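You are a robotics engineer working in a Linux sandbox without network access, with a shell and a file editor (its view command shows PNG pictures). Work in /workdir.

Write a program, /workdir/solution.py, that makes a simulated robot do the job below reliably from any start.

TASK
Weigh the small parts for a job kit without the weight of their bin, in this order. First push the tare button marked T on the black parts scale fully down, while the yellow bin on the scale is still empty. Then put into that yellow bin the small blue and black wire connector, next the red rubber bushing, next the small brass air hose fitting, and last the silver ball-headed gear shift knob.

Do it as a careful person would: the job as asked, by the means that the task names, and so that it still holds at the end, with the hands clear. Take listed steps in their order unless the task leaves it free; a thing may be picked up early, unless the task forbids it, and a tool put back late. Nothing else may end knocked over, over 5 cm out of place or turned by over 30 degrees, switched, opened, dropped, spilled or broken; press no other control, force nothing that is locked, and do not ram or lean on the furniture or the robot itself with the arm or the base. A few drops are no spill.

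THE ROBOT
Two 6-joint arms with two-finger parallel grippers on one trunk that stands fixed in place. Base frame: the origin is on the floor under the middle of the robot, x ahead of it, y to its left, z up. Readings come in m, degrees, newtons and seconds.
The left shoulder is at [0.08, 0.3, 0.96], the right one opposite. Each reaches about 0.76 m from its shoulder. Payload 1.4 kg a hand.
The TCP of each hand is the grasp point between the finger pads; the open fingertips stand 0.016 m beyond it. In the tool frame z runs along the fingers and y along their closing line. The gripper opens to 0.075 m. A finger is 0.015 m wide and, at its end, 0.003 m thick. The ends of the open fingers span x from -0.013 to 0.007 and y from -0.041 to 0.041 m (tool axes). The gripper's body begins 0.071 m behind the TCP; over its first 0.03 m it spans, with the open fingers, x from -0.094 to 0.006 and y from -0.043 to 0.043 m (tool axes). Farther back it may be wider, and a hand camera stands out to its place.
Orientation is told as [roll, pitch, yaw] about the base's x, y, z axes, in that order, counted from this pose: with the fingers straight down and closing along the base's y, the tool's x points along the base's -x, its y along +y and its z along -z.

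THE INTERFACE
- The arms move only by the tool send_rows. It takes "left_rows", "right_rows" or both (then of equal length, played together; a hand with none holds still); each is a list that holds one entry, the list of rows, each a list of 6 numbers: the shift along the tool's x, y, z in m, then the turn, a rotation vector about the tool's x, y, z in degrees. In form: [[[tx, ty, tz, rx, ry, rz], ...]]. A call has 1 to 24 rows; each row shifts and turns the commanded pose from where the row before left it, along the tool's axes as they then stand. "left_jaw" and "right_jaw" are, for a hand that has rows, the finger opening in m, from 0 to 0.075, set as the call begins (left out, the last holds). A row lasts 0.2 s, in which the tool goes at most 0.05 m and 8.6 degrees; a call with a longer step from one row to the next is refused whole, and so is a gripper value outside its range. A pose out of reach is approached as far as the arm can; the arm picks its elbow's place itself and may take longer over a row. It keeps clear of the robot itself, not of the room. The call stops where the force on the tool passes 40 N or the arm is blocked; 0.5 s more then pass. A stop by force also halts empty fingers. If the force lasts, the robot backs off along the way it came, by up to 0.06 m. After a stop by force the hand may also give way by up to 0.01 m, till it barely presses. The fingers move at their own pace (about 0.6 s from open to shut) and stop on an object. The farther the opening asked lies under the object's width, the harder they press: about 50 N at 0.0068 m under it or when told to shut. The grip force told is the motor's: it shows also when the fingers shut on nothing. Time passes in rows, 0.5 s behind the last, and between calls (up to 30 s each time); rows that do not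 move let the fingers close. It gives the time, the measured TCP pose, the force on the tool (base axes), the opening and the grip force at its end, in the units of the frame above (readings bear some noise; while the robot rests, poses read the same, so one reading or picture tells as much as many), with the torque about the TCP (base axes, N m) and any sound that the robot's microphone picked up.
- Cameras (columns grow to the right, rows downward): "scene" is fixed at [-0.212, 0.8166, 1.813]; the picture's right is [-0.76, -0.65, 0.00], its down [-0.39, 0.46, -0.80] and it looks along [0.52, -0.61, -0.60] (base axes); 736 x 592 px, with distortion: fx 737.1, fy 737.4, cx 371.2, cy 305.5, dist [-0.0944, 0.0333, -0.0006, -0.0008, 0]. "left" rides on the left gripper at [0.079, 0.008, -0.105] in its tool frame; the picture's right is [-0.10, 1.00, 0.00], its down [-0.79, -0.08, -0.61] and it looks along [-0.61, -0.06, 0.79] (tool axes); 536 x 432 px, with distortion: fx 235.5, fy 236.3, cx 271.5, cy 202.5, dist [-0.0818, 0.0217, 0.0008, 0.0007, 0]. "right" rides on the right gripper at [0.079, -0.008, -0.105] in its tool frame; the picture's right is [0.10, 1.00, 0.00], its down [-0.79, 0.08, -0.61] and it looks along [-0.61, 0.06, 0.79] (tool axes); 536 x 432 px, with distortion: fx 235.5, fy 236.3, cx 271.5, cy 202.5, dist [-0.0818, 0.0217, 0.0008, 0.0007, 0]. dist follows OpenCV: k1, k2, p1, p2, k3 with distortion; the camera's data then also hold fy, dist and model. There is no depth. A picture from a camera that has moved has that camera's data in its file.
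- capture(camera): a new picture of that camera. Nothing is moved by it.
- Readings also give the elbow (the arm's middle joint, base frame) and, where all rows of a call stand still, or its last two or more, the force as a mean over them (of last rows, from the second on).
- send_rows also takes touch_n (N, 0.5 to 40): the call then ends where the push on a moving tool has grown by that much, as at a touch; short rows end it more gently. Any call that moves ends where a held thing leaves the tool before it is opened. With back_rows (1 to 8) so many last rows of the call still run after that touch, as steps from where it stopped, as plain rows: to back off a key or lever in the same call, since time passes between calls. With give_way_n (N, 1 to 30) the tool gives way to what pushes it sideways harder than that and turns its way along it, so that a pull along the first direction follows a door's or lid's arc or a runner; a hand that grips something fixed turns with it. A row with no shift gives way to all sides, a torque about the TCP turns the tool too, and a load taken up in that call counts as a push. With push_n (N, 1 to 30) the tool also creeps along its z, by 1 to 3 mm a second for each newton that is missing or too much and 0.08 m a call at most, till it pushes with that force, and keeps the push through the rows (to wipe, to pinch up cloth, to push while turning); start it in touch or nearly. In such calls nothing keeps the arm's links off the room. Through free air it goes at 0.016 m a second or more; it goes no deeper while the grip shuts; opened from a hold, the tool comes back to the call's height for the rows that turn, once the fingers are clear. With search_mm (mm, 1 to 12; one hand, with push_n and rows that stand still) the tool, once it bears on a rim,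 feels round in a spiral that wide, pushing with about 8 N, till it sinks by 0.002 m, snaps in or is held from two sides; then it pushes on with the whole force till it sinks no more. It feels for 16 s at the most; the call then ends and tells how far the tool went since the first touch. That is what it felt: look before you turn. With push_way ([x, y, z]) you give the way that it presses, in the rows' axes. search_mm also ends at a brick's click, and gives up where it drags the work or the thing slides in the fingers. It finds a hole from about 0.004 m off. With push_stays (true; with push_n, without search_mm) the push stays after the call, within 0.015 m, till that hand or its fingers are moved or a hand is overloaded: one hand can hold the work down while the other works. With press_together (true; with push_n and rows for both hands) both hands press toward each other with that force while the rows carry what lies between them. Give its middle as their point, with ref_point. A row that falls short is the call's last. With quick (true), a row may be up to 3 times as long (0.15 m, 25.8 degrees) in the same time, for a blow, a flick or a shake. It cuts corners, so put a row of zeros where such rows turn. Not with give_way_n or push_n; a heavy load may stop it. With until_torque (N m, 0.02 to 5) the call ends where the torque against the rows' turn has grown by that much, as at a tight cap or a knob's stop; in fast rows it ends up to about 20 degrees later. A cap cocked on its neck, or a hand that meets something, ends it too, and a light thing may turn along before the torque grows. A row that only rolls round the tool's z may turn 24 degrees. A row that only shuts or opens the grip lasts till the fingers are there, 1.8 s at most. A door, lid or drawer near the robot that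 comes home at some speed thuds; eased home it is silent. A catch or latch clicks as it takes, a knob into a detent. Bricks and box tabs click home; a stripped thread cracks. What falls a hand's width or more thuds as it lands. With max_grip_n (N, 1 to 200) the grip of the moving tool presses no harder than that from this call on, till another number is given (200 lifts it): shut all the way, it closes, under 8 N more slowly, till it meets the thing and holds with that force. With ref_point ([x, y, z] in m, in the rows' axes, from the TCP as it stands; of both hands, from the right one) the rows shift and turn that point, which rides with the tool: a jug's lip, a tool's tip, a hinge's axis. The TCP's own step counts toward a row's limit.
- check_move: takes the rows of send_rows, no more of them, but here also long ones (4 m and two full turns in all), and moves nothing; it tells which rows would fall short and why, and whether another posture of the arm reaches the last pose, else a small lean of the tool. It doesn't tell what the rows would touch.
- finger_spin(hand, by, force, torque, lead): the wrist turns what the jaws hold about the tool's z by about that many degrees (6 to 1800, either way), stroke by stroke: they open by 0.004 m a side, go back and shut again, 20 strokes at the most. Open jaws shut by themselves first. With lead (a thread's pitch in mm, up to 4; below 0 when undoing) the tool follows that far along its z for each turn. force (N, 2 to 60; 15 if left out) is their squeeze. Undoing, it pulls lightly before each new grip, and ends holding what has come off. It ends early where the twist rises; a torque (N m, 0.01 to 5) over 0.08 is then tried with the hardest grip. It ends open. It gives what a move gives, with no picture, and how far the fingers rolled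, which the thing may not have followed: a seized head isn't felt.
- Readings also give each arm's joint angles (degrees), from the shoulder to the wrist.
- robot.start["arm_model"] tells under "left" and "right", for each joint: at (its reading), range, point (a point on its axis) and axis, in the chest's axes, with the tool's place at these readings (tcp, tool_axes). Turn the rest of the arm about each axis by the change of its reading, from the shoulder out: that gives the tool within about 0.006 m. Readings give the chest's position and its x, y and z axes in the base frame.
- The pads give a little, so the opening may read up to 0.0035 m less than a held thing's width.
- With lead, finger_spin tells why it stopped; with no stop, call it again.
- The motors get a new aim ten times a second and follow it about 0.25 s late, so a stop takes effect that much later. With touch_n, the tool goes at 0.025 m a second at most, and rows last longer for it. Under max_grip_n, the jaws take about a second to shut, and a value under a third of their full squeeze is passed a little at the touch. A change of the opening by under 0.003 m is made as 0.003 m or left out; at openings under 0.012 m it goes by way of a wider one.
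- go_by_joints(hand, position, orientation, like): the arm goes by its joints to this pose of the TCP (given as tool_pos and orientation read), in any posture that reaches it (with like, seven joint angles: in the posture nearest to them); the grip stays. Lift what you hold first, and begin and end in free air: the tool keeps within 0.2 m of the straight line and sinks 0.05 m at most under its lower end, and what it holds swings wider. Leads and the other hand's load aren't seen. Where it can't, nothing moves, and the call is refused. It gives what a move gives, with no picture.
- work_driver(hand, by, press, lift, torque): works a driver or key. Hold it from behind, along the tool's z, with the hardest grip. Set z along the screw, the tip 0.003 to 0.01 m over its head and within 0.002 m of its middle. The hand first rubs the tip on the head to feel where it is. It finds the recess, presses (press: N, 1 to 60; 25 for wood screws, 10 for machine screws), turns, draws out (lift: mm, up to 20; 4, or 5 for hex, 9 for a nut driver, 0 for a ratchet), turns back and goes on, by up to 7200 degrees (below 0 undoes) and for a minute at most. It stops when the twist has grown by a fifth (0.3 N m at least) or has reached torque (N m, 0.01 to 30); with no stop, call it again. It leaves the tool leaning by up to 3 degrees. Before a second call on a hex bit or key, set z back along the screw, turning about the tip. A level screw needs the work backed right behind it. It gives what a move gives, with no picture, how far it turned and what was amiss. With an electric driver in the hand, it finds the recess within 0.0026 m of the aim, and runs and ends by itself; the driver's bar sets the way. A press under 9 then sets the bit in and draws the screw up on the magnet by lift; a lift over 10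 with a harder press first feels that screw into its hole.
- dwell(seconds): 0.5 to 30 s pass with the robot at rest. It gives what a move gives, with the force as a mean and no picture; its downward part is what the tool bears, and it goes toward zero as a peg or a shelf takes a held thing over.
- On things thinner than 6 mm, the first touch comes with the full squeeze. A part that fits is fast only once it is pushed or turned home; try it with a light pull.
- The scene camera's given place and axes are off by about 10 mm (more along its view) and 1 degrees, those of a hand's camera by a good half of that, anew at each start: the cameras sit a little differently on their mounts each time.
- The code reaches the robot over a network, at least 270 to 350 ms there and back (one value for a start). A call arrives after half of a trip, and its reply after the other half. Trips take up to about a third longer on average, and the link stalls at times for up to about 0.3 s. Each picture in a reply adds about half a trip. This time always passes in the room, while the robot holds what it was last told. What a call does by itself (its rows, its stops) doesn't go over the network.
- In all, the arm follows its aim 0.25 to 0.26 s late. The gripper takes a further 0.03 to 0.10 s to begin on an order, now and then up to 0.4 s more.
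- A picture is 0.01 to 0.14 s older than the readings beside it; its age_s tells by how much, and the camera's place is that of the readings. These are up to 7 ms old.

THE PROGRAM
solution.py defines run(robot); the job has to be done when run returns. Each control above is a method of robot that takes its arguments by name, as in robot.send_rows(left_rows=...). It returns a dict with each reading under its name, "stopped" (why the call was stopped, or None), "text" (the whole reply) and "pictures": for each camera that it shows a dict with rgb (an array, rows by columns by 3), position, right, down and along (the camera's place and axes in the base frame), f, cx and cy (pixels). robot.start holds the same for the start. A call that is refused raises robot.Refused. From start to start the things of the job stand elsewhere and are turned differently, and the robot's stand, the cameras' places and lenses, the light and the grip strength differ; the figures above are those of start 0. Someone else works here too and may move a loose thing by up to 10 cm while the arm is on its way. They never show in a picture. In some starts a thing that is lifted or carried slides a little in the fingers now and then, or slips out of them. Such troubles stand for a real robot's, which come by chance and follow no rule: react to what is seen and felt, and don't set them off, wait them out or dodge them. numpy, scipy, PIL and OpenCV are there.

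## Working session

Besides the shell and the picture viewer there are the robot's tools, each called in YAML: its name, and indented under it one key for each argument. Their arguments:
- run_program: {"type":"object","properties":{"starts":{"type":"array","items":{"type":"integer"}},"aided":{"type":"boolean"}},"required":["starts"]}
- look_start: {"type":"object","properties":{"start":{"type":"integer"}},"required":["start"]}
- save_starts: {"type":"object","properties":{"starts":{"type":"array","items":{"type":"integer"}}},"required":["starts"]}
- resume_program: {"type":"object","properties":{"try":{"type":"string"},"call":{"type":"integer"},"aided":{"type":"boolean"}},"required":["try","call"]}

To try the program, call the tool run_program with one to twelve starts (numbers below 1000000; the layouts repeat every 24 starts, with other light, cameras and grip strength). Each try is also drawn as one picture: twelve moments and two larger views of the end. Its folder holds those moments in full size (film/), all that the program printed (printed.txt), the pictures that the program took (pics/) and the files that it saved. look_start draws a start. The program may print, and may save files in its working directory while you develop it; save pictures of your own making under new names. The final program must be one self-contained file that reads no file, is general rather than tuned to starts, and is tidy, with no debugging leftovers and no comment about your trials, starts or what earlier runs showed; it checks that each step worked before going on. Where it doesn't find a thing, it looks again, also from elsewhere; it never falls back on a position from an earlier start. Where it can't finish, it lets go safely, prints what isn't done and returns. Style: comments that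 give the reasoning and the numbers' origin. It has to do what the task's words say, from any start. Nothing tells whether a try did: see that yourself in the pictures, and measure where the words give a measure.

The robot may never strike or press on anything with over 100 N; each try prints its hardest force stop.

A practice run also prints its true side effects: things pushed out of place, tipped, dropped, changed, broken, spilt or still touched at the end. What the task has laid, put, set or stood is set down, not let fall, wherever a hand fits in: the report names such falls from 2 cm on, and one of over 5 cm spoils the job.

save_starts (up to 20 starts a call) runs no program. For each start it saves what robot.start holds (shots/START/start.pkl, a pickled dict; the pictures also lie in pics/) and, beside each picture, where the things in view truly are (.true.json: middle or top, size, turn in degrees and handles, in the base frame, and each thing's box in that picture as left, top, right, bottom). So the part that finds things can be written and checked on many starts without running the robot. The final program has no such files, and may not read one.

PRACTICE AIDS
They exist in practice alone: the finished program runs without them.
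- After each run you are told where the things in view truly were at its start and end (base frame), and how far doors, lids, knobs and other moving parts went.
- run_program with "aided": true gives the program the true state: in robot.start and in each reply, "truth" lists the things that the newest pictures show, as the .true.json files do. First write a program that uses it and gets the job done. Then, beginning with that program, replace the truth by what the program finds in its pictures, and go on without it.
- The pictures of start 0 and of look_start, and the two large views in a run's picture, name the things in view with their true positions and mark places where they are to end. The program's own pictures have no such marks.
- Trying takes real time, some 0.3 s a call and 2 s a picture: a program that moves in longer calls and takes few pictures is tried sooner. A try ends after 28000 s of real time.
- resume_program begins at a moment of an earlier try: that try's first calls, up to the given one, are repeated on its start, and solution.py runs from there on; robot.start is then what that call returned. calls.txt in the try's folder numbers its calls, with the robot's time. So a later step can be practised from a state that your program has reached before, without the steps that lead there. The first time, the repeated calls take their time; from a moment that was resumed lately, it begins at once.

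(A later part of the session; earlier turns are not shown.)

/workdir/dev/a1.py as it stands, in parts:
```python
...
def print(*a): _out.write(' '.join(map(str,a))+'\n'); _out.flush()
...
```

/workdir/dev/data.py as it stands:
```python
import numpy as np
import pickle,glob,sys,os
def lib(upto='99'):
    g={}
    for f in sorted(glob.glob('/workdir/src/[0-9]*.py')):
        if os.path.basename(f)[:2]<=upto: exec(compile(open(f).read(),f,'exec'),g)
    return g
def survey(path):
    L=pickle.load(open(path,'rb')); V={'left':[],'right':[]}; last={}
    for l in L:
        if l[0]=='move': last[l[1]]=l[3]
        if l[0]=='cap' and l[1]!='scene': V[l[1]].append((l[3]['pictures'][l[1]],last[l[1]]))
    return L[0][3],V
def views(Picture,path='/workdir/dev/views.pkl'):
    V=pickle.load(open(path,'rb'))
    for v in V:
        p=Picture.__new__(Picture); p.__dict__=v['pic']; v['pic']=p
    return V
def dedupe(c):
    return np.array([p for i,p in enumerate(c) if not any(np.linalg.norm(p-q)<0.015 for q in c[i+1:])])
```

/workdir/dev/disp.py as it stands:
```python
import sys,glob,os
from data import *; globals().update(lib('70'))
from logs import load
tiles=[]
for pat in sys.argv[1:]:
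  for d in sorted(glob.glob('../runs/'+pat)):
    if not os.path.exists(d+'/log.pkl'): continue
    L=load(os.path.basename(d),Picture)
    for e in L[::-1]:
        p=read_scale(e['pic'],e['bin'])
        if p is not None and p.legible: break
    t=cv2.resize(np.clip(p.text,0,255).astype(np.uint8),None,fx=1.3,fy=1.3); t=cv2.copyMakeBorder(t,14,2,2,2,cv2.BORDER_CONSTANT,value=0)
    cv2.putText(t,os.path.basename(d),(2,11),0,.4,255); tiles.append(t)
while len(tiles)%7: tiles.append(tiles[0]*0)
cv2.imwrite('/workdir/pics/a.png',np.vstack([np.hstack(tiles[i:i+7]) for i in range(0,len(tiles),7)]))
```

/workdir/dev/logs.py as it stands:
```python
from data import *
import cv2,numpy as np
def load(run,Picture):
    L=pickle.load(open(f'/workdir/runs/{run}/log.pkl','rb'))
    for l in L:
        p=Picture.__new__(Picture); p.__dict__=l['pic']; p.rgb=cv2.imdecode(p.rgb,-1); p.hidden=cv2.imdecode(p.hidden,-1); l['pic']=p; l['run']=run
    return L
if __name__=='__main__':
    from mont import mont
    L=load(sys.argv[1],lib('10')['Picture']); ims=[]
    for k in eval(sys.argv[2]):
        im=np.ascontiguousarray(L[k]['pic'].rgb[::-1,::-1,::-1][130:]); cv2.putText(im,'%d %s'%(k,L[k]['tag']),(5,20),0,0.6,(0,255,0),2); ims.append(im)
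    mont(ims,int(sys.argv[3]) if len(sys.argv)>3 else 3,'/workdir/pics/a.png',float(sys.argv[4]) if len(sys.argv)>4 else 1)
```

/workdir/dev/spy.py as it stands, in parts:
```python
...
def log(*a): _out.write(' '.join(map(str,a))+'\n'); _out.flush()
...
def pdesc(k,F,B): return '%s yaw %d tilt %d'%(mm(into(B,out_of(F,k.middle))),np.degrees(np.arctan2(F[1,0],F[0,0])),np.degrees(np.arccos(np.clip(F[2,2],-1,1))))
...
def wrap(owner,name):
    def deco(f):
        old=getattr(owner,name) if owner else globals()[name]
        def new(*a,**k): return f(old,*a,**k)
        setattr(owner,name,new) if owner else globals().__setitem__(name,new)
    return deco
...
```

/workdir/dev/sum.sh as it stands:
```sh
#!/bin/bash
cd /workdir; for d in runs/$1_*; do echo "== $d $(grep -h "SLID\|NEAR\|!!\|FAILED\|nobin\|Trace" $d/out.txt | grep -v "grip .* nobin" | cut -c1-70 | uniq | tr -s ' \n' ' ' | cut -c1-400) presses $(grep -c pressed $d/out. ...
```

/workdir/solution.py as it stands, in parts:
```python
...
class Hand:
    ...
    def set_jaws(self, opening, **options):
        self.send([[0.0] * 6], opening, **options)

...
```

run_program:
  starts: [887032,551475,231173,559498,266280,473692,703038,420587,915397,121214,850935,455155]

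```text
start 887032: the program ran to its end; ended at 365 s after 144 calls; force stops 0; side effects: none; picture: runs/035_start887032/film.png
truly, at the start (base frame, m): parts scale tare button middle [0.544, -0.115, 0.949], slid to -0.0 (shut 0.0, open 0.002); wire connector middle [0.548, -0.188, 0.947], turned 79.0 degrees; parts bin middle [0.648, -0.06, 0.986], turned 180.0 degrees; sway bar bushing middle [0.581, -0.26, 0.943], turned -4.0 degrees; air fitting middle [0.621, 0.214, 0.949], turned -32.0 degrees; shift knob middle [0.697, 0.096, 0.947], turned -79.0 degrees; wheel cleaner bottle middle [0.627, 0.413, 1.042], turned -120.0 degrees; onboard air compressor middle [0.72, -0.412, 0.984], turned -170.0 degrees; parts scale middle [0.63, -0.06, 0.939], turned -90.0 degrees; race number card middle [0.703, -0.092, 0.93], its own corners [[0.589, -0.144, 0.931], [0.785, -0.186, 0.93], [0.816, -0.04, 0.93], [0.621, 0.003, 0.93]], 100% lying open; shop vacuum switch middle [0.632, -0.075, 0.677], turned to -0.0 degrees (shut 0.0, open 50.0); sunglasses middle [0.795, -0.26, 0.95], turned -180.0 degrees; bench grinder switch middle [0.809, 0.215, 0.961], turned to -0.0 degrees (shut 0.0, open 50.0); vacuum floor nozzle middle [0.744, 0.118, 0.673], turned -90.0 degrees
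truly, at the end (base frame, m): parts scale tare button middle [0.544, -0.115, 0.949], slid to -0.0 (shut 0.0, open 0.002); wire connector middle [0.657, -0.106, 0.968], turned 68.0 degrees; parts bin middle [0.647, -0.06, 0.985], turned -179.0 degrees; sway bar bushing middle [0.662, -0.042, 0.964], turned 35.0 degrees; air fitting middle [0.674, 0.019, 0.97], turned -70.0 degrees; shift knob middle [0.646, -0.003, 0.966], turned 167.0 degrees; wheel cleaner bottle middle [0.627, 0.413, 1.042], turned -120.0 degrees; onboard air compressor middle [0.72, -0.412, 0.984], turned -170.0 degrees; parts scale middle [0.63, -0.06, 0.939], turned -90.0 degrees; race number card middle [0.703, -0.092, 0.93], its own corners [[0.589, -0.144, 0.931], [0.785, -0.186, 0.93], [0.816, -0.04, 0.93], [0.621, 0.003, 0.93]], 100% lying open; sunglasses middle [0.795, -0.26, 0.95], turned -180.0 degrees; bench grinder switch middle [0.809, 0.215, 0.961], turned to -0.0 degrees (shut 0.0, open 50.0)
truly, parts that move: parts scale tare button slides from 0 (shut) to 2 (open) mm: -0 at the start, -0 to 2 on the way, -0 at the end; shop vacuum switch turns from 0 (shut) to 50 (open) degrees: -0 at the start, -0 to -0 on the way, -0 at the end; bench grinder switch turns from 0 (shut) to 50 (open) degrees: -0 at the start, -0 to -0 on the way, -0 at the end; bench vise jaw slides from 0 (shut) to 90 (open) mm: 30 at the start, 30 to 30 on the way, 30 at the end; bench vise screw handle turns from -1800 (shut) to 3600 (open) degrees: -0 at the start, -0 to -0 on the way, -0 at the end; bench grinder stone turns from 0 (shut) to 360 (open) degrees: 0 at the start, 0 to 0 on the way, 0 at the end; bench grinder wire wheel turns from 0 (shut) to 360 (open) degrees: 0 at the start, 0 to 0 on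 the way, 0 at the end

start 551475: the program ran to its end; ended at 344 s after 139 calls; force stops 0; side effects: none; picture: runs/035_start551475/film.png
truly, at the start (base frame, m): parts scale tare button middle [0.544, -0.165, 0.949], slid to -0.0 (shut 0.0, open 0.002); wire connector middle [0.586, -0.305, 0.947], turned 121.0 degrees; parts bin middle [0.648, -0.11, 0.986], turned 180.0 degrees; sway bar bushing middle [0.685, -0.326, 0.943], turned 128.0 degrees; air fitting middle [0.616, 0.201, 0.949], turned 133.0 degrees; shift knob middle [0.71, 0.053, 0.947], turned 7.0 degrees; wheel cleaner bottle middle [0.627, 0.363, 1.042], turned -120.0 degrees; parts scale middle [0.63, -0.11, 0.939], turned -90.0 degrees; bench vise screw handle middle [0.461, 0.62, 0.94], turned to -0.0 degrees (shut -1800.0, open 3600.0); race number card middle [0.703, -0.142, 0.93], its own corners [[0.589, -0.194, 0.931], [0.785, -0.236, 0.93], [0.816, -0.09, 0.93], [0.621, -0.047, 0.93]], 100% lying open; shop vacuum switch middle [0.632, -0.125, 0.677], turned to -0.0 degrees (shut 0.0, open 50.0); onboard air compressor middle [0.72, -0.462, 0.984], turned -170.0 degrees; bench vise jaw middle [0.55, 0.62, 1.014], slid to 0.03 (shut 0.0, open 0.09); sunglasses middle [0.795, -0.31, 0.95], turned -180.0 degrees
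truly, at the end (base frame, m): parts scale tare button middle [0.544, -0.165, 0.949], slid to -0.0 (shut 0.0, open 0.002); wire connector middle [0.668, -0.16, 0.968], turned 99.0 degrees; parts bin middle [0.648, -0.11, 0.985], turned -180.0 degrees; sway bar bushing middle [0.665, -0.093, 0.964], turned 149.0 degrees; air fitting middle [0.673, -0.048, 0.97], turned 79.0 degrees; shift knob middle [0.624, -0.075, 0.965], turned 107.0 degrees; wheel cleaner bottle middle [0.627, 0.363, 1.042], turned -120.0 degrees; parts scale middle [0.63, -0.11, 0.939], turned -90.0 degrees; onboard air compressor middle [0.72, -0.462, 0.984], turned -170.0 degrees; bench vise jaw middle [0.55, 0.62, 1.014], slid to 0.03 (shut 0.0, open 0.09); bench vise screw handle middle [0.461, 0.62, 0.94], turned to -0.0 degrees (shut -1800.0, open 3600.0); race number card middle [0.703, -0.142, 0.93], its own corners [[0.589, -0.194, 0.931], [0.785, -0.236, 0.93], [0.816, -0.09, 0.93], [0.621, -0.047, 0.93]], 100% lying open; sunglasses middle [0.795, -0.31, 0.95], turned -180.0 degrees; bench grinder switch middle [0.809, 0.165, 0.961], turned to -0.0 degrees (shut 0.0, open 50.0)
truly, parts that move: parts scale tare button slides from 0 (shut) to 2 (open) mm: -0 at the start, -0 to 2 on the way, -0 at the end; bench vise screw handle turns from -1800 (shut) to 3600 (open) degrees: -0 at the start, -0 to -0 on the way, -0 at the end; shop vacuum switch turns from 0 (shut) to 50 (open) degrees: -0 at the start, -0 to -0 on the way, -0 at the end; bench vise jaw slides from 0 (shut) to 90 (open) mm: 30 at the start, 30 to 30 on the way, 30 at the end; bench grinder stone turns from 0 (shut) to 360 (open) degrees: 0 at the start, 0 to 0 on the way, 0 at the end; bench grinder switch turns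 from 0 (shut) to 50 (open) degrees: -0 at the start, -0 to -0 on the way, -0 at the end; bench grinder wire wheel turns from 0 (shut) to 360 (open) degrees: 0 at the start, 0 to 0 on the way, 0 at the end

start 231173: the program ran to its end; ended at 361 s after 147 calls; force stops 0; side effects: none; picture: runs/035_start231173/film.png
truly, at the start (base frame, m): parts scale tare button middle [0.544, -0.115, 0.949], slid to -0.0 (shut 0.0, open 0.002); wire connector middle [0.541, -0.208, 0.947], turned -35.0 degrees; parts bin middle [0.648, -0.06, 0.986], turned 180.0 degrees; sway bar bushing middle [0.646, -0.275, 0.943], turned 42.0 degrees; air fitting middle [0.587, 0.184, 0.949], turned -125.0 degrees; shift knob middle [0.701, 0.081, 0.947], turned 43.0 degrees; wheel cleaner bottle middle [0.627, 0.413, 1.042], turned -120.0 degrees; parts scale middle [0.63, -0.06, 0.939], turned -90.0 degrees; onboard air compressor middle [0.72, -0.412, 0.984], turned -170.0 degrees; race number card middle [0.703, -0.092, 0.93], its own corners [[0.589, -0.144, 0.931], [0.785, -0.186, 0.93], [0.816, -0.04, 0.93], [0.621, 0.003, 0.93]], 100% lying open; shop vacuum switch middle [0.632, -0.075, 0.677], turned to -0.0 degrees (shut 0.0, open 50.0); sunglasses middle [0.795, -0.26, 0.95], turned -180.0 degrees; bench grinder switch middle [0.809, 0.215, 0.961], turned to -0.0 degrees (shut 0.0, open 50.0); vacuum floor nozzle middle [0.744, 0.118, 0.673], turned -90.0 degrees
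truly, at the end (base frame, m): parts scale tare button middle [0.544, -0.115, 0.949], slid to -0.0 (shut 0.0, open 0.002); wire connector middle [0.658, -0.096, 0.968], turned -45.0 degrees; parts bin middle [0.648, -0.06, 0.985], turned 180.0 degrees; sway bar bushing middle [0.668, -0.058, 0.964], turned 60.0 degrees; air fitting middle [0.673, -0.015, 0.97], turned -176.0 degrees; shift knob middle [0.633, -0.02, 0.968], turned 131.0 degrees; wheel cleaner bottle middle [0.627, 0.413, 1.042], turned -120.0 degrees; onboard air compressor middle [0.72, -0.412, 0.984], turned -170.0 degrees; parts scale middle [0.63, -0.06, 0.939], turned -90.0 degrees; race number card middle [0.703, -0.092, 0.93], its own corners [[0.589, -0.144, 0.931], [0.785, -0.186, 0.93], [0.816, -0.04, 0.93], [0.621, 0.003, 0.93]], 100% lying open; sunglasses middle [0.795, -0.26, 0.95], turned -180.0 degrees; bench grinder switch middle [0.809, 0.215, 0.961], turned to -0.0 degrees (shut 0.0, open 50.0)
truly, parts that move: parts scale tare button slides from 0 (shut) to 2 (open) mm: -0 at the start, -0 to 2 on the way, -0 at the end; shop vacuum switch turns from 0 (shut) to 50 (open) degrees: -0 at the start, -0 to -0 on the way, -0 at the end; bench grinder switch turns from 0 (shut) to 50 (open) degrees: -0 at the start, -0 to -0 on the way, -0 at the end; bench vise jaw slides from 0 (shut) to 90 (open) mm: 30 at the start, 30 to 30 on the way, 30 at the end; bench vise screw handle turns from -1800 (shut) to 3600 (open) degrees: -0 at the start, -0 to -0 on the way, -0 at the end; bench grinder stone turns from 0 (shut) to 360 (open) degrees: 0 at the start, 0 to 0 on the way, 0 at the end; bench grinder wire wheel turns from 0 (shut) to 360 (open) degrees: 0 at the start, 0 to 0 on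 the way, 0 at the end

start 559498: the program ran to its end; ended at 312 s after 128 calls; force stops 0; side effects: shift knob was let fall 2 cm into its place; picture: runs/035_start559498/film.png
truly, at the start (base frame, m): parts scale tare button middle [0.544, -0.115, 0.949], slid to -0.0 (shut 0.0, open 0.002); wire connector middle [0.657, -0.291, 0.947], turned 126.0 degrees; parts bin middle [0.648, -0.06, 0.986], turned 180.0 degrees; sway bar bushing middle [0.56, -0.222, 0.943], turned 43.0 degrees; air fitting middle [0.519, 0.211, 0.949], turned 146.0 degrees; shift knob middle [0.54, 0.081, 0.947], turned 152.0 degrees; wheel cleaner bottle middle [0.627, 0.413, 1.042], turned -120.0 degrees; parts scale middle [0.63, -0.06, 0.939], turned -90.0 degrees; onboard air compressor middle [0.72, -0.412, 0.984], turned -170.0 degrees; race number card middle [0.703, -0.092, 0.93], its own corners [[0.589, -0.144, 0.931], [0.785, -0.186, 0.93], [0.816, -0.04, 0.93], [0.621, 0.003, 0.93]], 100% lying open; bench vise screw handle middle [0.461, 0.67, 0.94], turned to -0.0 degrees (shut -1800.0, open 3600.0); shop vacuum switch middle [0.632, -0.075, 0.677], turned to -0.0 degrees (shut 0.0, open 50.0); sunglasses middle [0.795, -0.26, 0.95], turned -180.0 degrees; bench vise jaw middle [0.55, 0.67, 1.014], slid to 0.03 (shut 0.0, open 0.09); bench grinder switch middle [0.809, 0.215, 0.961], turned to -0.0 degrees (shut 0.0, open 50.0); vacuum floor nozzle middle [0.744, 0.118, 0.673], turned -90.0 degrees
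truly, at the end (base frame, m): parts scale tare button middle [0.544, -0.115, 0.949], slid to -0.0 (shut 0.0, open 0.002); wire connector middle [0.669, -0.104, 0.968], turned 111.0 degrees; parts bin middle [0.648, -0.06, 0.985], turned -180.0 degrees; sway bar bushing middle [0.663, -0.033, 0.964], turned 54.0 degrees; air fitting middle [0.665, 0.008, 0.97], turned 80.0 degrees; shift knob middle [0.62, -0.022, 0.965], turned 111.0 degrees; wheel cleaner bottle middle [0.627, 0.413, 1.042], turned -120.0 degrees; onboard air compressor middle [0.72, -0.412, 0.984], turned -170.0 degrees; parts scale middle [0.63, -0.06, 0.939], turned -90.0 degrees; race number card middle [0.703, -0.092, 0.93], its own corners [[0.589, -0.144, 0.931], [0.785, -0.186, 0.93], [0.816, -0.04, 0.93], [0.621, 0.003, 0.93]], 100% lying open; bench vise jaw middle [0.55, 0.67, 1.014], slid to 0.03 (shut 0.0, open 0.09); sunglasses middle [0.795, -0.26, 0.95], turned -180.0 degrees; bench vise screw handle middle [0.461, 0.67, 0.94], turned to -0.0 degrees (shut -1800.0, open 3600.0); bench grinder switch middle [0.809, 0.215, 0.961], turned to -0.0 degrees (shut 0.0, open 50.0)
truly, parts that move: parts scale tare button slides from 0 (shut) to 2 (open) mm: -0 at the start, -0 to 2 on the way, -0 at the end; bench vise screw handle turns from -1800 (shut) to 3600 (open) degrees: -0 at the start, -0 to -0 on the way, -0 at the end; shop vacuum switch turns from 0 (shut) to 50 (open) degrees: -0 at the start, -0 to -0 on the way, -0 at the end; bench vise jaw slides from 0 (shut) to 90 (open) mm: 30 at the start, 30 to 30 on the way, 30 at the end; bench grinder switch turns from 0 (shut) to 50 (open) degrees: -0 at the start, -0 to -0 on the way, -0 at the end; bench grinder stone turns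 from 0 (shut) to 360 (open) degrees: 0 at the start, 0 to 0 on the way, 0 at the end; bench grinder wire wheel turns from 0 (shut) to 360 (open) degrees: 0 at the start, 0 to 0 on the way, 0 at the end

start 266280: the program ran to its end; ended at 350 s after 139 calls; force stops 0; side effects: none; picture: runs/035_start266280/film.png
truly, at the start (base frame, m): parts scale tare button middle [0.494, -0.015, 0.949], slid to -0.0 (shut 0.0, open 0.002); wire connector middle [0.49, -0.146, 0.947], turned -6.0 degrees; parts bin middle [0.598, 0.04, 0.986], turned 180.0 degrees; sway bar bushing middle [0.617, -0.146, 0.943], turned 3.0 degrees; air fitting middle [0.515, 0.384, 0.949], turned -102.0 degrees; shift knob middle [0.574, 0.192, 0.947], turned 102.0 degrees; onboard air compressor middle [0.67, -0.312, 0.984], turned -170.0 degrees; wheel cleaner bottle middle [0.577, 0.513, 1.042], turned -120.0 degrees; parts scale middle [0.58, 0.04, 0.939], turned -90.0 degrees
truly, at the end (base frame, m): parts scale tare button middle [0.494, -0.015, 0.949], slid to -0.0 (shut 0.0, open 0.002); wire connector middle [0.623, 0.022, 0.968], turned -43.0 degrees; parts bin middle [0.598, 0.039, 0.985], turned 180.0 degrees; sway bar bushing middle [0.617, 0.062, 0.964], turned 27.0 degrees; air fitting middle [0.61, -0.034, 0.97], turned -135.0 degrees; shift knob middle [0.572, 0.022, 0.966], turned 110.0 degrees; onboard air compressor middle [0.67, -0.312, 0.984], turned -170.0 degrees; wheel cleaner bottle middle [0.577, 0.513, 1.042], turned -120.0 degrees; parts scale middle [0.58, 0.04, 0.939], turned -90.0 degrees; bench grinder switch middle [0.759, 0.315, 0.961], turned to -0.0 degrees (shut 0.0, open 50.0); sunglasses middle [0.745,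 -0.16, 0.95], turned -180.0 degrees; race number card middle [0.653, 0.008, 0.93], its own corners [[0.539, -0.044, 0.931], [0.735, -0.086, 0.93], [0.766, 0.06, 0.93], [0.571, 0.102, 0.93]], 100% lying open; compressor bracket middle [0.689, -0.594, 0.974], turned -165.0 degrees; bench grinder stone middle [0.845, 0.18, 1.045], turned to 0.0 degrees (shut 0.0, open 360.0)
truly, parts that move: parts scale tare button slides from 0 (shut) to 2 (open) mm: -0 at the start, -0 to 2 on the way, -0 at the end; bench grinder switch turns from 0 (shut) to 50 (open) degrees: -0 at the start, -0 to -0 on the way, -0 at the end; bench grinder stone turns from 0 (shut) to 360 (open) degrees: 0 at the start, 0 to 0 on the way, 0 at the end; shop vacuum switch turns from 0 (shut) to 50 (open) degrees: -0 at the start, -0 to -0 on the way, -0 at the end; bench grinder wire wheel turns from 0 (shut) to 360 (open) degrees: 0 at the start, 0 to 0 on the way, 0 at the end; bench vise jaw slides from 0 (shut) to 90 (open) mm: 30 at the start, 30 to 30 on the way, 30 at the end; bench vise screw handle turns from -1800 (shut) to 3600 (open) degrees: -0 at the start, -0 to -0 on the way, -0 at the end

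start 473692: the program ran to its end; ended at 298 s after 118 calls; force stops 0; side effects: none; picture: runs/035_start473692/film.png
truly, at the start (base frame, m): parts scale tare button middle [0.494, -0.065, 0.949], slid to -0.0 (shut 0.0, open 0.002); wire connector middle [0.498, -0.209, 0.947], turned 112.0 degrees; parts bin middle [0.598, -0.01, 0.986], turned 180.0 degrees; sway bar bushing middle [0.57, -0.223, 0.943], turned -150.0 degrees; air fitting middle [0.603, 0.263, 0.949], turned -17.0 degrees; shift knob middle [0.552, 0.138, 0.947], turned -170.0 degrees; wheel cleaner bottle middle [0.577, 0.463, 1.042], turned -120.0 degrees; onboard air compressor middle [0.67, -0.362, 0.984], turned -170.0 degrees; parts scale middle [0.58, -0.01, 0.939], turned -90.0 degrees; race number card middle [0.653, -0.042, 0.93], its own corners [[0.539, -0.094, 0.931], [0.735, -0.136, 0.93], [0.766, 0.01, 0.93], [0.571, 0.053, 0.93]], 100% lying open; shop vacuum switch middle [0.582, -0.025, 0.677], turned to -0.0 degrees (shut 0.0, open 50.0)
truly, at the end (base frame, m): parts scale tare button middle [0.494, -0.065, 0.949], slid to -0.0 (shut 0.0, open 0.002); wire connector middle [0.609, -0.053, 0.968], turned 94.0 degrees; parts bin middle [0.598, -0.009, 0.985], turned 180.0 degrees; sway bar bushing middle [0.602, 0.024, 0.964], turned -143.0 degrees; air fitting middle [0.619, -0.008, 0.97], turned -48.0 degrees; shift knob middle [0.599, 0.065, 0.965], turned 166.0 degrees; wheel cleaner bottle middle [0.577, 0.463, 1.042], turned -120.0 degrees; onboard air compressor middle [0.67, -0.362, 0.984], turned -170.0 degrees; parts scale middle [0.58, -0.01, 0.939], turned -90.0 degrees; bench grinder switch middle [0.759, 0.265, 0.961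], turned to -0.0 degrees (shut 0.0, open 50.0); sunglasses middle [0.745, -0.21, 0.95], turned -180.0 degrees; race number card middle [0.653, -0.042, 0.93], its own corners [[0.539, -0.094, 0.931], [0.735, -0.136, 0.93], [0.766, 0.01, 0.93], [0.571, 0.053, 0.93]], 100% lying open; bench grinder wire wheel middle [0.845, 0.4, 1.045], turned to 0.0 degrees (shut 0.0, open 360.0)
truly, parts that move: parts scale tare button slides from 0 (shut) to 2 (open) mm: -0 at the start, -0 to 2 on the way, -0 at the end; shop vacuum switch turns from 0 (shut) to 50 (open) degrees: -0 at the start, -0 to -0 on the way, -0 at the end; bench grinder switch turns from 0 (shut) to 50 (open) degrees: -0 at the start, -0 to -0 on the way, -0 at the end; bench grinder wire wheel turns from 0 (shut) to 360 (open) degrees: 0 at the start, 0 to 0 on the way, 0 at the end; bench vise jaw slides from 0 (shut) to 90 (open) mm: 30 at the start, 30 to 30 on the way, 30 at the end; bench grinder stone turns from 0 (shut) to 360 (open) degrees: 0 at the start, 0 to 0 on the way, 0 at the end

start 703038: the program ran to its end; ended at 310 s after 124 calls; force stops 0; side effects: none; picture: runs/035_start703038/film.png
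truly, at the start (base frame, m): parts scale tare button middle [0.494, -0.015, 0.949], slid to -0.0 (shut 0.0, open 0.002); wire connector middle [0.511, -0.141, 0.947], turned -57.0 degrees; parts bin middle [0.598, 0.04, 0.986], turned 180.0 degrees; sway bar bushing middle [0.58, -0.168, 0.943], turned 127.0 degrees; air fitting middle [0.6, 0.196, 0.949], turned -31.0 degrees; shift knob middle [0.519, 0.195, 0.947], turned 100.0 degrees; onboard air compressor middle [0.67, -0.312, 0.984], turned -170.0 degrees; wheel cleaner bottle middle [0.577, 0.513, 1.042], turned -120.0 degrees; parts scale middle [0.58, 0.04, 0.939], turned -90.0 degrees; shop vacuum switch middle [0.582, 0.025, 0.677], turned to -0.0 degrees (shut 0.0, open 50.0); vacuum floor nozzle middle [0.694, 0.218, 0.673], turned -90.0 degrees
truly, at the end (base frame, m): parts scale tare button middle [0.494, -0.015, 0.949], slid to -0.0 (shut 0.0, open 0.002); wire connector middle [0.609, -0.014, 0.968], turned -1.0 degrees; parts bin middle [0.598, 0.04, 0.985], turned 180.0 degrees; sway bar bushing middle [0.614, 0.033, 0.964], turned 147.0 degrees; air fitting middle [0.586, 0.061, 0.97], turned -30.0 degrees; shift knob middle [0.601, 0.093, 0.968], turned 156.0 degrees; onboard air compressor middle [0.67, -0.312, 0.984], turned -170.0 degrees; wheel cleaner bottle middle [0.577, 0.513, 1.042], turned -120.0 degrees; parts scale middle [0.58, 0.04, 0.939], turned -90.0 degrees; bench grinder switch middle [0.759, 0.315, 0.961], turned to -0.0 degrees (shut 0.0, open 50.0); sunglasses middle [0.745, -0.16, 0.95], turned -180.0 degrees; race number card middle [0.653, 0.008, 0.93], its own corners [[0.539, -0.044, 0.931], [0.735, -0.086, 0.93], [0.766, 0.06, 0.93], [0.571, 0.103, 0.93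]], 100% lying open; compressor bracket middle [0.689, -0.594, 0.974], turned -165.0 degrees
truly, parts that move: parts scale tare button slides from 0 (shut) to 2 (open) mm: -0 at the start, -0 to 2 on the way, -0 at the end; shop vacuum switch turns from 0 (shut) to 50 (open) degrees: -0 at the start, -0 to -0 on the way, -0 at the end; bench grinder switch turns from 0 (shut) to 50 (open) degrees: -0 at the start, -0 to -0 on the way, -0 at the end; bench grinder stone turns from 0 (shut) to 360 (open) degrees: 0 at the start, 0 to 0 on the way, 0 at the end; bench grinder wire wheel turns from 0 (shut) to 360 (open) degrees: 0 at the start, 0 to 0 on the way, 0 at the end

start 420587: the program ran to its end; ended at 309 s after 124 calls; force stops 0; side effects: none; picture: runs/035_start420587/film.png
truly, at the start (base frame, m): parts scale tare button middle [0.494, -0.065, 0.949], slid to -0.0 (shut 0.0, open 0.002); wire connector middle [0.528, -0.179, 0.947], turned -69.0 degrees; parts bin middle [0.598, -0.01, 0.986], turned 180.0 degrees; sway bar bushing middle [0.619, -0.188, 0.943], turned 148.0 degrees; air fitting middle [0.521, 0.324, 0.949], turned -127.0 degrees; shift knob middle [0.53, 0.161, 0.947], turned 22.0 degrees; wheel cleaner bottle middle [0.577, 0.463, 1.042], turned -120.0 degrees; onboard air compressor middle [0.67, -0.362, 0.984], turned -170.0 degrees; parts scale middle [0.58, -0.01, 0.939], turned -90.0 degrees; race number card middle [0.653, -0.042, 0.93], its own corners [[0.539, -0.094, 0.931], [0.735, -0.136, 0.93], [0.766, 0.01, 0.93], [0.571, 0.053, 0.93]], 100% lying open; bench vise screw handle middle [0.411, 0.72, 0.94], turned to -0.0 degrees (shut -1800.0, open 3600.0)
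truly, at the end (base frame, m): parts scale tare button middle [0.494, -0.065, 0.949], slid to -0.0 (shut 0.0, open 0.002); wire connector middle [0.602, -0.056, 0.968], turned 1.0 degrees; parts bin middle [0.598, -0.01, 0.985], turned -180.0 degrees; sway bar bushing middle [0.615, 0.001, 0.964], turned 174.0 degrees; air fitting middle [0.612, 0.046, 0.97], turned 150.0 degrees; shift knob middle [0.577, 0.035, 0.968], turned 116.0 degrees; wheel cleaner bottle middle [0.577, 0.463, 1.042], turned -120.0 degrees; onboard air compressor middle [0.67, -0.362, 0.984], turned -170.0 degrees; bench grinder switch middle [0.759, 0.265, 0.961], turned to -0.0 degrees (shut 0.0, open 50.0); parts scale middle [0.58, -0.01, 0.939], turned -90.0 degrees; sunglasses middle [0.745, -0.21, 0.95], turned -180.0 degrees; race number card middle [0.653, -0.042, 0.93], its own corners [[0.539, -0.094, 0.931], [0.735, -0.136, 0.93], [0.766, 0.01, 0.93], [0.571, 0.053, 0.93]], 100% lying open; bench vise jaw middle [0.5, 0.72, 1.014], slid to 0.03 (shut 0.0, open 0.09); bench grinder wire wheel middle [0.845, 0.4, 1.045], turned to 0.0 degrees (shut 0.0, open 360.0)
truly, parts that move: parts scale tare button slides from 0 (shut) to 2 (open) mm: -0 at the start, -0 to 2 on the way, -0 at the end; bench vise screw handle turns from -1800 (shut) to 3600 (open) degrees: -0 at the start, -0 to -0 on the way, -0 at the end; bench grinder switch turns from 0 (shut) to 50 (open) degrees: -0 at the start, -0 to -0 on the way, -0 at the end; bench vise jaw slides from 0 (shut) to 90 (open) mm: 30 at the start, 30 to 30 on the way, 30 at the end; bench grinder wire wheel turns from 0 (shut) to 360 (open) degrees: 0 at the start, 0 to 0 on the way, 0 at the end; bench grinder stone turns from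 0 (shut) to 360 (open) degrees: 0 at the start, 0 to 0 on the way, 0 at the end; shop vacuum switch turns from 0 (shut) to 50 (open) degrees: -0 at the start, -0 to -0 on the way, -0 at the end

start 915397: the program ran to its end; ended at 336 s after 133 calls; force stops 0; side effects: none; picture: runs/035_start915397/film.png
truly, at the start (base frame, m): parts scale tare button middle [0.494, -0.015, 0.949], slid to -0.0 (shut 0.0, open 0.002); wire connector middle [0.586, -0.102, 0.947], turned 12.0 degrees; parts bin middle [0.598, 0.04, 0.986], turned 180.0 degrees; sway bar bushing middle [0.562, -0.175, 0.943], turned -119.0 degrees; air fitting middle [0.479, 0.372, 0.949], turned -74.0 degrees; shift knob middle [0.6, 0.218, 0.947], turned 64.0 degrees; onboard air compressor middle [0.67, -0.312, 0.984], turned -170.0 degrees; wheel cleaner bottle middle [0.577, 0.513, 1.042], turned -120.0 degrees; parts scale middle [0.58, 0.04, 0.939], turned -90.0 degrees; shop vacuum switch middle [0.582, 0.025, 0.677], turned to -0.0 degrees (shut 0.0, open 50.0); vacuum floor nozzle middle [0.694, 0.218, 0.673], turned -90.0 degrees
truly, at the end (base frame, m): parts scale tare button middle [0.494, -0.015, 0.949], slid to -0.0 (shut 0.0, open 0.002); wire connector middle [0.605, 0.004, 0.968], turned 0.0 degrees; parts bin middle [0.597, 0.04, 0.985], turned -180.0 degrees; sway bar bushing middle [0.609, 0.058, 0.964], turned -100.0 degrees; air fitting middle [0.611, 0.099, 0.97], turned -144.0 degrees; shift knob middle [0.567, 0.07, 0.965], turned 112.0 degrees; onboard air compressor middle [0.67, -0.312, 0.984], turned -170.0 degrees; wheel cleaner bottle middle [0.577, 0.513, 1.042], turned -120.0 degrees; parts scale middle [0.58, 0.04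, 0.939], turned -90.0 degrees; bench grinder switch middle [0.759, 0.315, 0.961], turned to -0.0 degrees (shut 0.0, open 50.0); sunglasses middle [0.745, -0.16, 0.95], turned -180.0 degrees; race number card middle [0.653, 0.008, 0.93], its own corners [[0.539, -0.044, 0.931], [0.735, -0.086, 0.93], [0.766, 0.06, 0.93], [0.571, 0.102, 0.93]], 100% lying open; compressor bracket middle [0.689, -0.594, 0.974], turned -165.0 degrees; bench grinder stone middle [0.845, 0.18, 1.045], turned to 0.0 degrees (shut 0.0, open 360.0)
truly, parts that move: parts scale tare button slides from 0 (shut) to 2 (open) mm: -0 at the start, -0 to 2 on the way, -0 at the end; shop vacuum switch turns from 0 (shut) to 50 (open) degrees: -0 at the start, -0 to -0 on the way, -0 at the end; bench grinder switch turns from 0 (shut) to 50 (open) degrees: -0 at the start, -0 to -0 on the way, -0 at the end; bench grinder stone turns from 0 (shut) to 360 (open) degrees: 0 at the start, 0 to 0 on the way, 0 at the end; bench grinder wire wheel turns from 0 (shut) to 360 (open) degrees: 0 at the start, 0 to 0 on the way, 0 at the end; bench vise jaw slides from 0 (shut) to 90 (open) mm: 30 at the start, 30 to 30 on the way, 30 at the end; bench vise screw handle turns from -1800 (shut) to 3600 (open) degrees: -0 at the start, -0 to -0 on the way, -0 at the end

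start 121214: the program ran to its end; ended at 312 s after 121 calls; force stops 0; side effects: none; picture: runs/035_start121214/film.png
truly, at the start (base frame, m): parts scale tare button middle [0.494, -0.115, 0.949], slid to -0.0 (shut 0.0, open 0.002); wire connector middle [0.54, -0.215, 0.947], turned 116.0 degrees; parts bin middle [0.598, -0.06, 0.986], turned 180.0 degrees; sway bar bushing middle [0.626, -0.245, 0.943], turned 23.0 degrees; air fitting middle [0.586, 0.171, 0.949], turned 147.0 degrees; shift knob middle [0.509, 0.096, 0.947], turned 87.0 degrees; wheel cleaner bottle middle [0.577, 0.413, 1.042], turned -120.0 degrees; parts scale middle [0.58, -0.06, 0.939], turned -90.0 degrees; onboard air compressor middle [0.67, -0.412, 0.984], turned -170.0 degrees; bench vise screw handle middle [0.411, 0.67, 0.94], turned to -0.0 degrees (shut -1800.0, open 3600.0); race number card middle [0.653, -0.092, 0.93], its own corners [[0.539, -0.144, 0.931], [0.735, -0.186, 0.93], [0.766, -0.04, 0.93], [0.571, 0.003, 0.93]], 100% lying open; shop vacuum switch middle [0.582, -0.075, 0.677], turned to -0.0 degrees (shut 0.0, open 50.0); bench vise jaw middle [0.5, 0.67, 1.014], slid to 0.03 (shut 0.0, open 0.09); sunglasses middle [0.745, -0.26, 0.95], turned -180.0 degrees
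truly, at the end (base frame, m): parts scale tare button middle [0.494, -0.115, 0.949], slid to -0.0 (shut 0.0, open 0.002); wire connector middle [0.603, -0.104, 0.968], turned 93.0 degrees; parts bin middle [0.597, -0.06, 0.985], turned -180.0 degrees; sway bar bushing middle [0.612, -0.031, 0.964], turned 44.0 degrees; air fitting middle [0.621, -0.072, 0.97], turned 96.0 degrees; shift knob middle [0.558, -0.019, 0.965], turned 110.0 degrees; wheel cleaner bottle middle [0.577, 0.413, 1.042], turned -120.0 degrees; onboard air compressor middle [0.67, -0.412, 0.984], turned -170.0 degrees; parts scale middle [0.58, -0.06, 0.939], turned -90.0 degrees; race number card middle [0.653, -0.092, 0.93], its own corners [[0.539, -0.144, 0.931], [0.735, -0.186, 0.93], [0.766, -0.04, 0.93], [0.571, 0.003, 0.93]], 100% lying open; sunglasses middle [0.745, -0.26, 0.95], turned -180.0 degrees; bench grinder switch middle [0.759, 0.215, 0.961], turned to -0.0 degrees (shut 0.0, open 50.0); bench vise jaw middle [0.5, 0.67, 1.014], slid to 0.03 (shut 0.0, open 0.09); bench vise screw handle middle [0.411, 0.67, 0.94], turned to -0.0 degrees (shut -1800.0, open 3600.0); bench grinder wire wheel middle [0.845, 0.35, 1.045], turned to 0.0 degrees (shut 0.0, open 360.0)
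truly, parts that move: parts scale tare button slides from 0 (shut) to 2 (open) mm: -0 at the start, -0 to 2 on the way, -0 at the end; bench vise screw handle turns from -1800 (shut) to 3600 (open) degrees: -0 at the start, -0 to -0 on the way, -0 at the end; shop vacuum switch turns from 0 (shut) to 50 (open) degrees: -0 at the start, -0 to -0 on the way, -0 at the end; bench vise jaw slides from 0 (shut) to 90 (open) mm: 30 at the start, 30 to 30 on the way, 30 at the end; bench grinder switch turns from 0 (shut) to 50 (open) degrees: -0 at the start, -0 to -0 on the way, -0 at the end; bench grinder wire wheel turns from 0 (shut) to 360 (open) degrees: 0 at the start, 0 to 0 on the way, 0 at the end; bench grinder stone turns from 0 (shut) to 360 (open) degrees: 0 at the start, 0 to 0 on the way, 0 at the end

start 850935: the program ran to its end; ended at 325 s after 130 calls; force stops 0; side effects: none; picture: runs/035_start850935/film.png
truly, at the start (base frame, m): parts scale tare button middle [0.494, -0.015, 0.949], slid to -0.0 (shut 0.0, open 0.002); wire connector middle [0.539, -0.183, 0.947], turned 71.0 degrees; parts bin middle [0.598, 0.04, 0.986], turned 180.0 degrees; sway bar bushing middle [0.595, -0.151, 0.943], turned -117.0 degrees; air fitting middle [0.532, 0.365, 0.949], turned -108.0 degrees; shift knob middle [0.498, 0.194, 0.947], turned -173.0 degrees; onboard air compressor middle [0.67, -0.312, 0.984], turned -170.0 degrees; wheel cleaner bottle middle [0.577, 0.513, 1.042], turned -120.0 degrees; parts scale middle [0.58, 0.04, 0.939], turned -90.0 degrees; shop vacuum switch middle [0.582, 0.025, 0.677], turned to -0.0 degrees (shut 0.0, open 50.0); vacuum floor nozzle middle [0.694, 0.218, 0.673], turned -90.0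 degrees
truly, at the end (base frame, m): parts scale tare button middle [0.494, -0.015, 0.949], slid to -0.0 (shut 0.0, open 0.002); wire connector middle [0.596, 0.002, 0.968], turned 74.0 degrees; parts bin middle [0.598, 0.04, 0.986], turned -180.0 degrees; sway bar bushing middle [0.597, 0.078, 0.965], turned -85.0 degrees; air fitting middle [0.621, 0.05, 0.97], turned -140.0 degrees; shift knob middle [0.6, -0.014, 0.977], turned 174.0 degrees; onboard air compressor middle [0.67, -0.312, 0.984], turned -170.0 degrees; wheel cleaner bottle middle [0.577, 0.513, 1.042], turned -120.0 degrees; parts scale middle [0.58, 0.04, 0.939], turned -90.0 degrees; bench grinder switch middle [0.759, 0.315, 0.961], turned to -0.0 degrees (shut 0.0, open 50.0); sunglasses middle [0.745, -0.16, 0.95], turned -180.0 degrees; race number card middle [0.653, 0.008, 0.93], its own corners [[0.539, -0.044, 0.931], [0.735, -0.086, 0.93], [0.766, 0.06, 0.93], [0.571, 0.102, 0.93]], 100% lying open; compressor bracket middle [0.689, -0.594, 0.974], turned -165.0 degrees; bench grinder stone middle [0.845, 0.18, 1.045], turned to 0.0 degrees (shut 0.0, open 360.0)
truly, parts that move: parts scale tare button slides from 0 (shut) to 2 (open) mm: -0 at the start, -0 to 2 on the way, -0 at the end; shop vacuum switch turns from 0 (shut) to 50 (open) degrees: -0 at the start, -0 to -0 on the way, -0 at the end; bench grinder switch turns from 0 (shut) to 50 (open) degrees: -0 at the start, -0 to -0 on the way, -0 at the end; bench grinder stone turns from 0 (shut) to 360 (open) degrees: 0 at the start, 0 to 0 on the way, 0 at the end; bench grinder wire wheel turns from 0 (shut) to 360 (open) degrees: 0 at the start, 0 to 0 on the way, 0 at the end; bench vise jaw slides from 0 (shut) to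 90 (open) mm: 30 at the start, 30 to 30 on the way, 30 at the end

start 455155: the program ran to its end; ended at 306 s after 121 calls; force stops 0; side effects: none; picture: runs/035_start455155/film.png
truly, at the start (base frame, m): parts scale tare button middle [0.494, -0.015, 0.949], slid to -0.0 (shut 0.0, open 0.002); wire connector middle [0.491, -0.131, 0.947], turned 84.0 degrees; parts bin middle [0.598, 0.04, 0.986], turned 180.0 degrees; sway bar bushing middle [0.632, -0.194, 0.943], turned 164.0 degrees; air fitting middle [0.578, 0.257, 0.949], turned -33.0 degrees; shift knob middle [0.528, 0.19, 0.947], turned 36.0 degrees; onboard air compressor middle [0.67, -0.312, 0.984], turned -170.0 degrees; wheel cleaner bottle middle [0.577, 0.513, 1.042], turned -120.0 degrees; parts scale middle [0.58, 0.04, 0.939], turned -90.0 degrees; shop vacuum switch middle [0.582, 0.025, 0.677], turned to -0.0 degrees (shut 0.0, open 50.0); vacuum floor nozzle middle [0.694, 0.218, 0.673], turned -90.0 degrees
truly, at the end (base frame, m): parts scale tare button middle [0.494, -0.015, 0.949], slid to -0.0 (shut 0.0, open 0.002); wire connector middle [0.603, -0.004, 0.968], turned 85.0 degrees; parts bin middle [0.598, 0.04, 0.985], turned 180.0 degrees; sway bar bushing middle [0.616, 0.065, 0.964], turned -172.0 degrees; air fitting middle [0.597, 0.114, 0.958], turned -61.0 degrees; shift knob middle [0.597, 0.08, 0.968], turned 40.0 degrees; onboard air compressor middle [0.67, -0.312, 0.984], turned -170.0 degrees; wheel cleaner bottle middle [0.577, 0.513, 1.042], turned -120.0 degrees; parts scale middle [0.58, 0.04, 0.939], turned -90.0 degrees; bench grinder switch middle [0.759, 0.315, 0.961], turned to -0.0 degrees (shut 0.0, open 50.0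); sunglasses middle [0.745, -0.16, 0.95], turned 180.0 degrees; race number card middle [0.653, 0.008, 0.93], its own corners [[0.539, -0.044, 0.931], [0.735, -0.086, 0.93], [0.766, 0.06, 0.93], [0.571, 0.103, 0.93]], 100% lying open; compressor bracket middle [0.689, -0.594, 0.974], turned -165.0 degrees; bench grinder stone middle [0.845, 0.18, 1.045], turned to 0.0 degrees (shut 0.0, open 360.0)
truly, parts that move: parts scale tare button slides from 0 (shut) to 2 (open) mm: -0 at the start, -0 to 2 on the way, -0 at the end; shop vacuum switch turns from 0 (shut) to 50 (open) degrees: -0 at the start, -0 to -0 on the way, -0 at the end; bench grinder switch turns from 0 (shut) to 50 (open) degrees: -0 at the start, -0 to -0 on the way, -0 at the end; bench grinder stone turns from 0 (shut) to 360 (open) degrees: 0 at the start, 0 to 0 on the way, 0 at the end; bench grinder wire wheel turns from 0 (shut) to 360 (open) degrees: 0 at the start, 0 to 0 on the way, 0 at the end
```

```bash
cd /workdir; dev/sum.sh 035; cd dev; python disp.py '035*'; cd ..; grep -h "gripped" runs/035*/out.txt runs/031*/out.txt | awk '{printf "%d ", $2*1000}'
```

```text
== runs/035_start121214  look 23 left look_from knob nobin  presses 1 falls 6 6 17 21  END 312.0 bin None None
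== runs/035_start231173  SLID 69 40 to [-22, 175, -3] yaw 85 tilt 0  presses 1 falls 12 12 10 18  END 360.8 bin None None
== runs/035_start266280  presses 1 falls 12 6 10 14  END 349.6 bin None None
== runs/035_start420587  presses 1 falls 14 5 9 21  END 309.3 bin None None
== runs/035_start455155  NEAR compr 5 NEAR compr 12 NEAR compr 9 NEAR compr 11 NEAR compr 12  presses 1 falls 12 13 10 18  END 305.9 bin None None
== runs/035_start473692  presses 1 falls 8 9 9 20  END 297.6 bin None None
== runs/035_start551475  SLID 69 40 to [-6, 203, 3] yaw 49 tilt 0  presses 1 falls 7 7 17 24  END 343.5 bin None None
== runs/035_start559498  NEAR compr 12 NEAR compr 14 GRIP FAILED the part is no longer where it was seen  presses 1 falls 10 10 15 24  END 311.8 bin None None
== runs/035_start703038  presses 1 falls 15 12 10 9  END 310.0 bin None None
== runs/035_start850935  presses 1 falls 13 10 9 17  END 325.1 bin None None
== runs/035_start887032  SLID 69 -40 to [-30, 174, 1] yaw -121 tilt 0  presses 1 falls 10 8 11 25  END 364.6 bin None None
== runs/035_start915397  presses 1 falls 9 7 10 19  END 335.8 bin None None
6 26 11 32 6 26 11 32 32 6 26 12 32 6 26 11 32 6 26 11 32 6 32 11 32 6 26 12 33 33 6 26 11 32 6 26 11 33 6 27 11 32 6 26 11 33 33 7 26 11 33 6 32 11 33 8 26 11 33 32 6 27 12 33 6 32 11 32 32 6 26 11 32 32 6 26 11 32 32 6 27 11 33 6 26 11 32 7 32 11 32 6 27 12 33 6 26 12 32 32 7 27 11 33 
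```

View /workdir/pics/a.png

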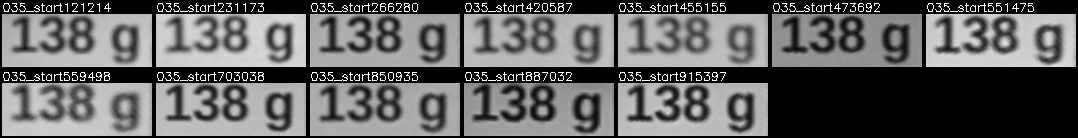

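```bash
cd /workdir; grep -B14 -A16 "GRIP FAILED" runs/035_start559498/out.txt | cut -c1-150; grep -B8 -A8 "nobin" runs/035_start121214/out.txt | cut -c1-150
```

```text
   look 22 left look_from fitting 
   panel ([-105, -54, 3], 40, True)
   change 0.97
     fitting match 0.72 credit 0.28 [20, 62, 22] yaw -81 tilt 0
     fitting match 0.72 credit 0.28 [18, 64, 22] yaw -85 tilt 0
  seek air fitting [20, 62, 22] yaw -81 tilt 0 pic 22 
LOCATE shift knob clock 224.1
   look 23 left look_from knob 
     ft knob match 0.93 credit 0.42 [-110, 142, -1] yaw 152 tilt 0
  seek shift knob [-110, 142, -1] yaw 152 tilt 0 pic 23 
  located [-108, 140, -1] yaw 152 tilt 0 
  plan price 6.3 w32 open56 left h8 t32 r-4 room22 cpu 3
   look 24 left grip knob 
   aim 0.18 [-1, 3, -1]
  GRIP FAILED the part is no longer where it was seen
LOCATE shift knob clock 246.5
   look 25 left look_from knob 
     ft knob match 0.69 credit 0.01 [-57, 217, -1] yaw 141 tilt 0
     ft knob match 0.54 credit -0.14 [116, 42, -1] yaw 123 tilt 0
  seek shift knob [-57, 217, -1] yaw 141 tilt 0 pic 25 
   look 26 left look_from knob 
     ft knob match 0.92 credit 0.41 [-53, 219, -1] yaw 129 tilt 0
     ft knob match 0.60 credit -0.08 [213, 157, -5] yaw 14 tilt 77
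  seek shift knob [-53, 219, -1] yaw 129 tilt 0 pic 26 
  located [-53, 219, -1] yaw 129 tilt 0 
  plan price 6.8 w32 open56 left h0 t45 r8 room46 cpu 3
   look 27 left grip knob 
   aim 0.83 [0, 0, 0]
   look 28 left grip knob 
   aim 0.70 [1, 0, 2]
   lower 0 err [0, 1, -1] [0, 0, 0] lag [-2, 0, -5]
   look 21 left set_down fitting 
   lower 0.0 err [1, 0, 2] [0, 0, 0] lag [0, -3, -1]
   look 22 left look_from fitting 
   panel ([-104, -54, 3], 40, True)
   change 0.87
     fitting match 0.80 credit 0.36 [24, -12, 22] yaw -87 tilt 0
  seek air fitting [24, -12, 22] yaw -87 tilt 0 pic 22 
LOCATE shift knob clock 240.6
   look 23 left look_from knob nobin
     ft knob match 0.90 credit 0.39 [-93, 158, -1] yaw 92 tilt 0
     ft knob match 0.58 credit -0.10 [182, 224, -1] yaw 83 tilt 0
  seek shift knob [-93, 158, -1] yaw 92 tilt 0 pic 23 
  located [-89, 157, -1] yaw 83 tilt 0 
  plan price 4.6 w32 open56 left h-42 t24 r4 room22 cpu 5
   look 24 left grip knob 
   aim 0.92 [-1, -1, 0]
   look 25 left grip knob 
```

```bash
cd /workdir; cat > dev/inject.py <<'E'

# ---- dev only: lets go of a part in mid-carry, to exercise the recovery
INJ={}
@wrap(Job,'get_ready')
def _(old,j):
    rng=INJ['rng']=np.random.default_rng(int(j.hands[0].blank.rgb.sum())%100000)
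    INJ['todo']=set(rng.choice(['connector','bushing','fitting','knob'],2,replace=False)); log('INJECT',INJ['todo']); old(j)
@wrap(Hand,'follow')
def _(old,h,path,*a,**k):
    if h.holding and len(path)>3 and NOW.get('kind') in INJ['todo']:
        INJ['todo'].discard(NOW['kind']); n=INJ['rng'].integers(1,len(path)+1)
        old(h,path[:n],*a,**k); at=h.true; kind,held=NOW['held']
        log('  INJECTED DROP',NOW['kind'],'%d/%d'%(n,len(path)),pdesc(kind,at@held,h.filter.bin_frame))
        cargo,h.cargo=h.cargo,h.cargo[:0]
        h.set_jaws(h.opening+0.012); h.cargo=cargo; h.set_jaws(0)
        return
    old(h,path,*a,**k)
E
cat src/[0-9]*.py dev/spy.py dev/inject.py > solution.py; python -c "import solution"
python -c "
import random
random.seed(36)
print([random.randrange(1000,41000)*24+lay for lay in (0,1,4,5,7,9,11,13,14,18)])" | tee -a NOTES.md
```

```text
[540984, 115801, 56788, 471437, 147607, 24633, 814403, 301549, 413510, 447762]
```

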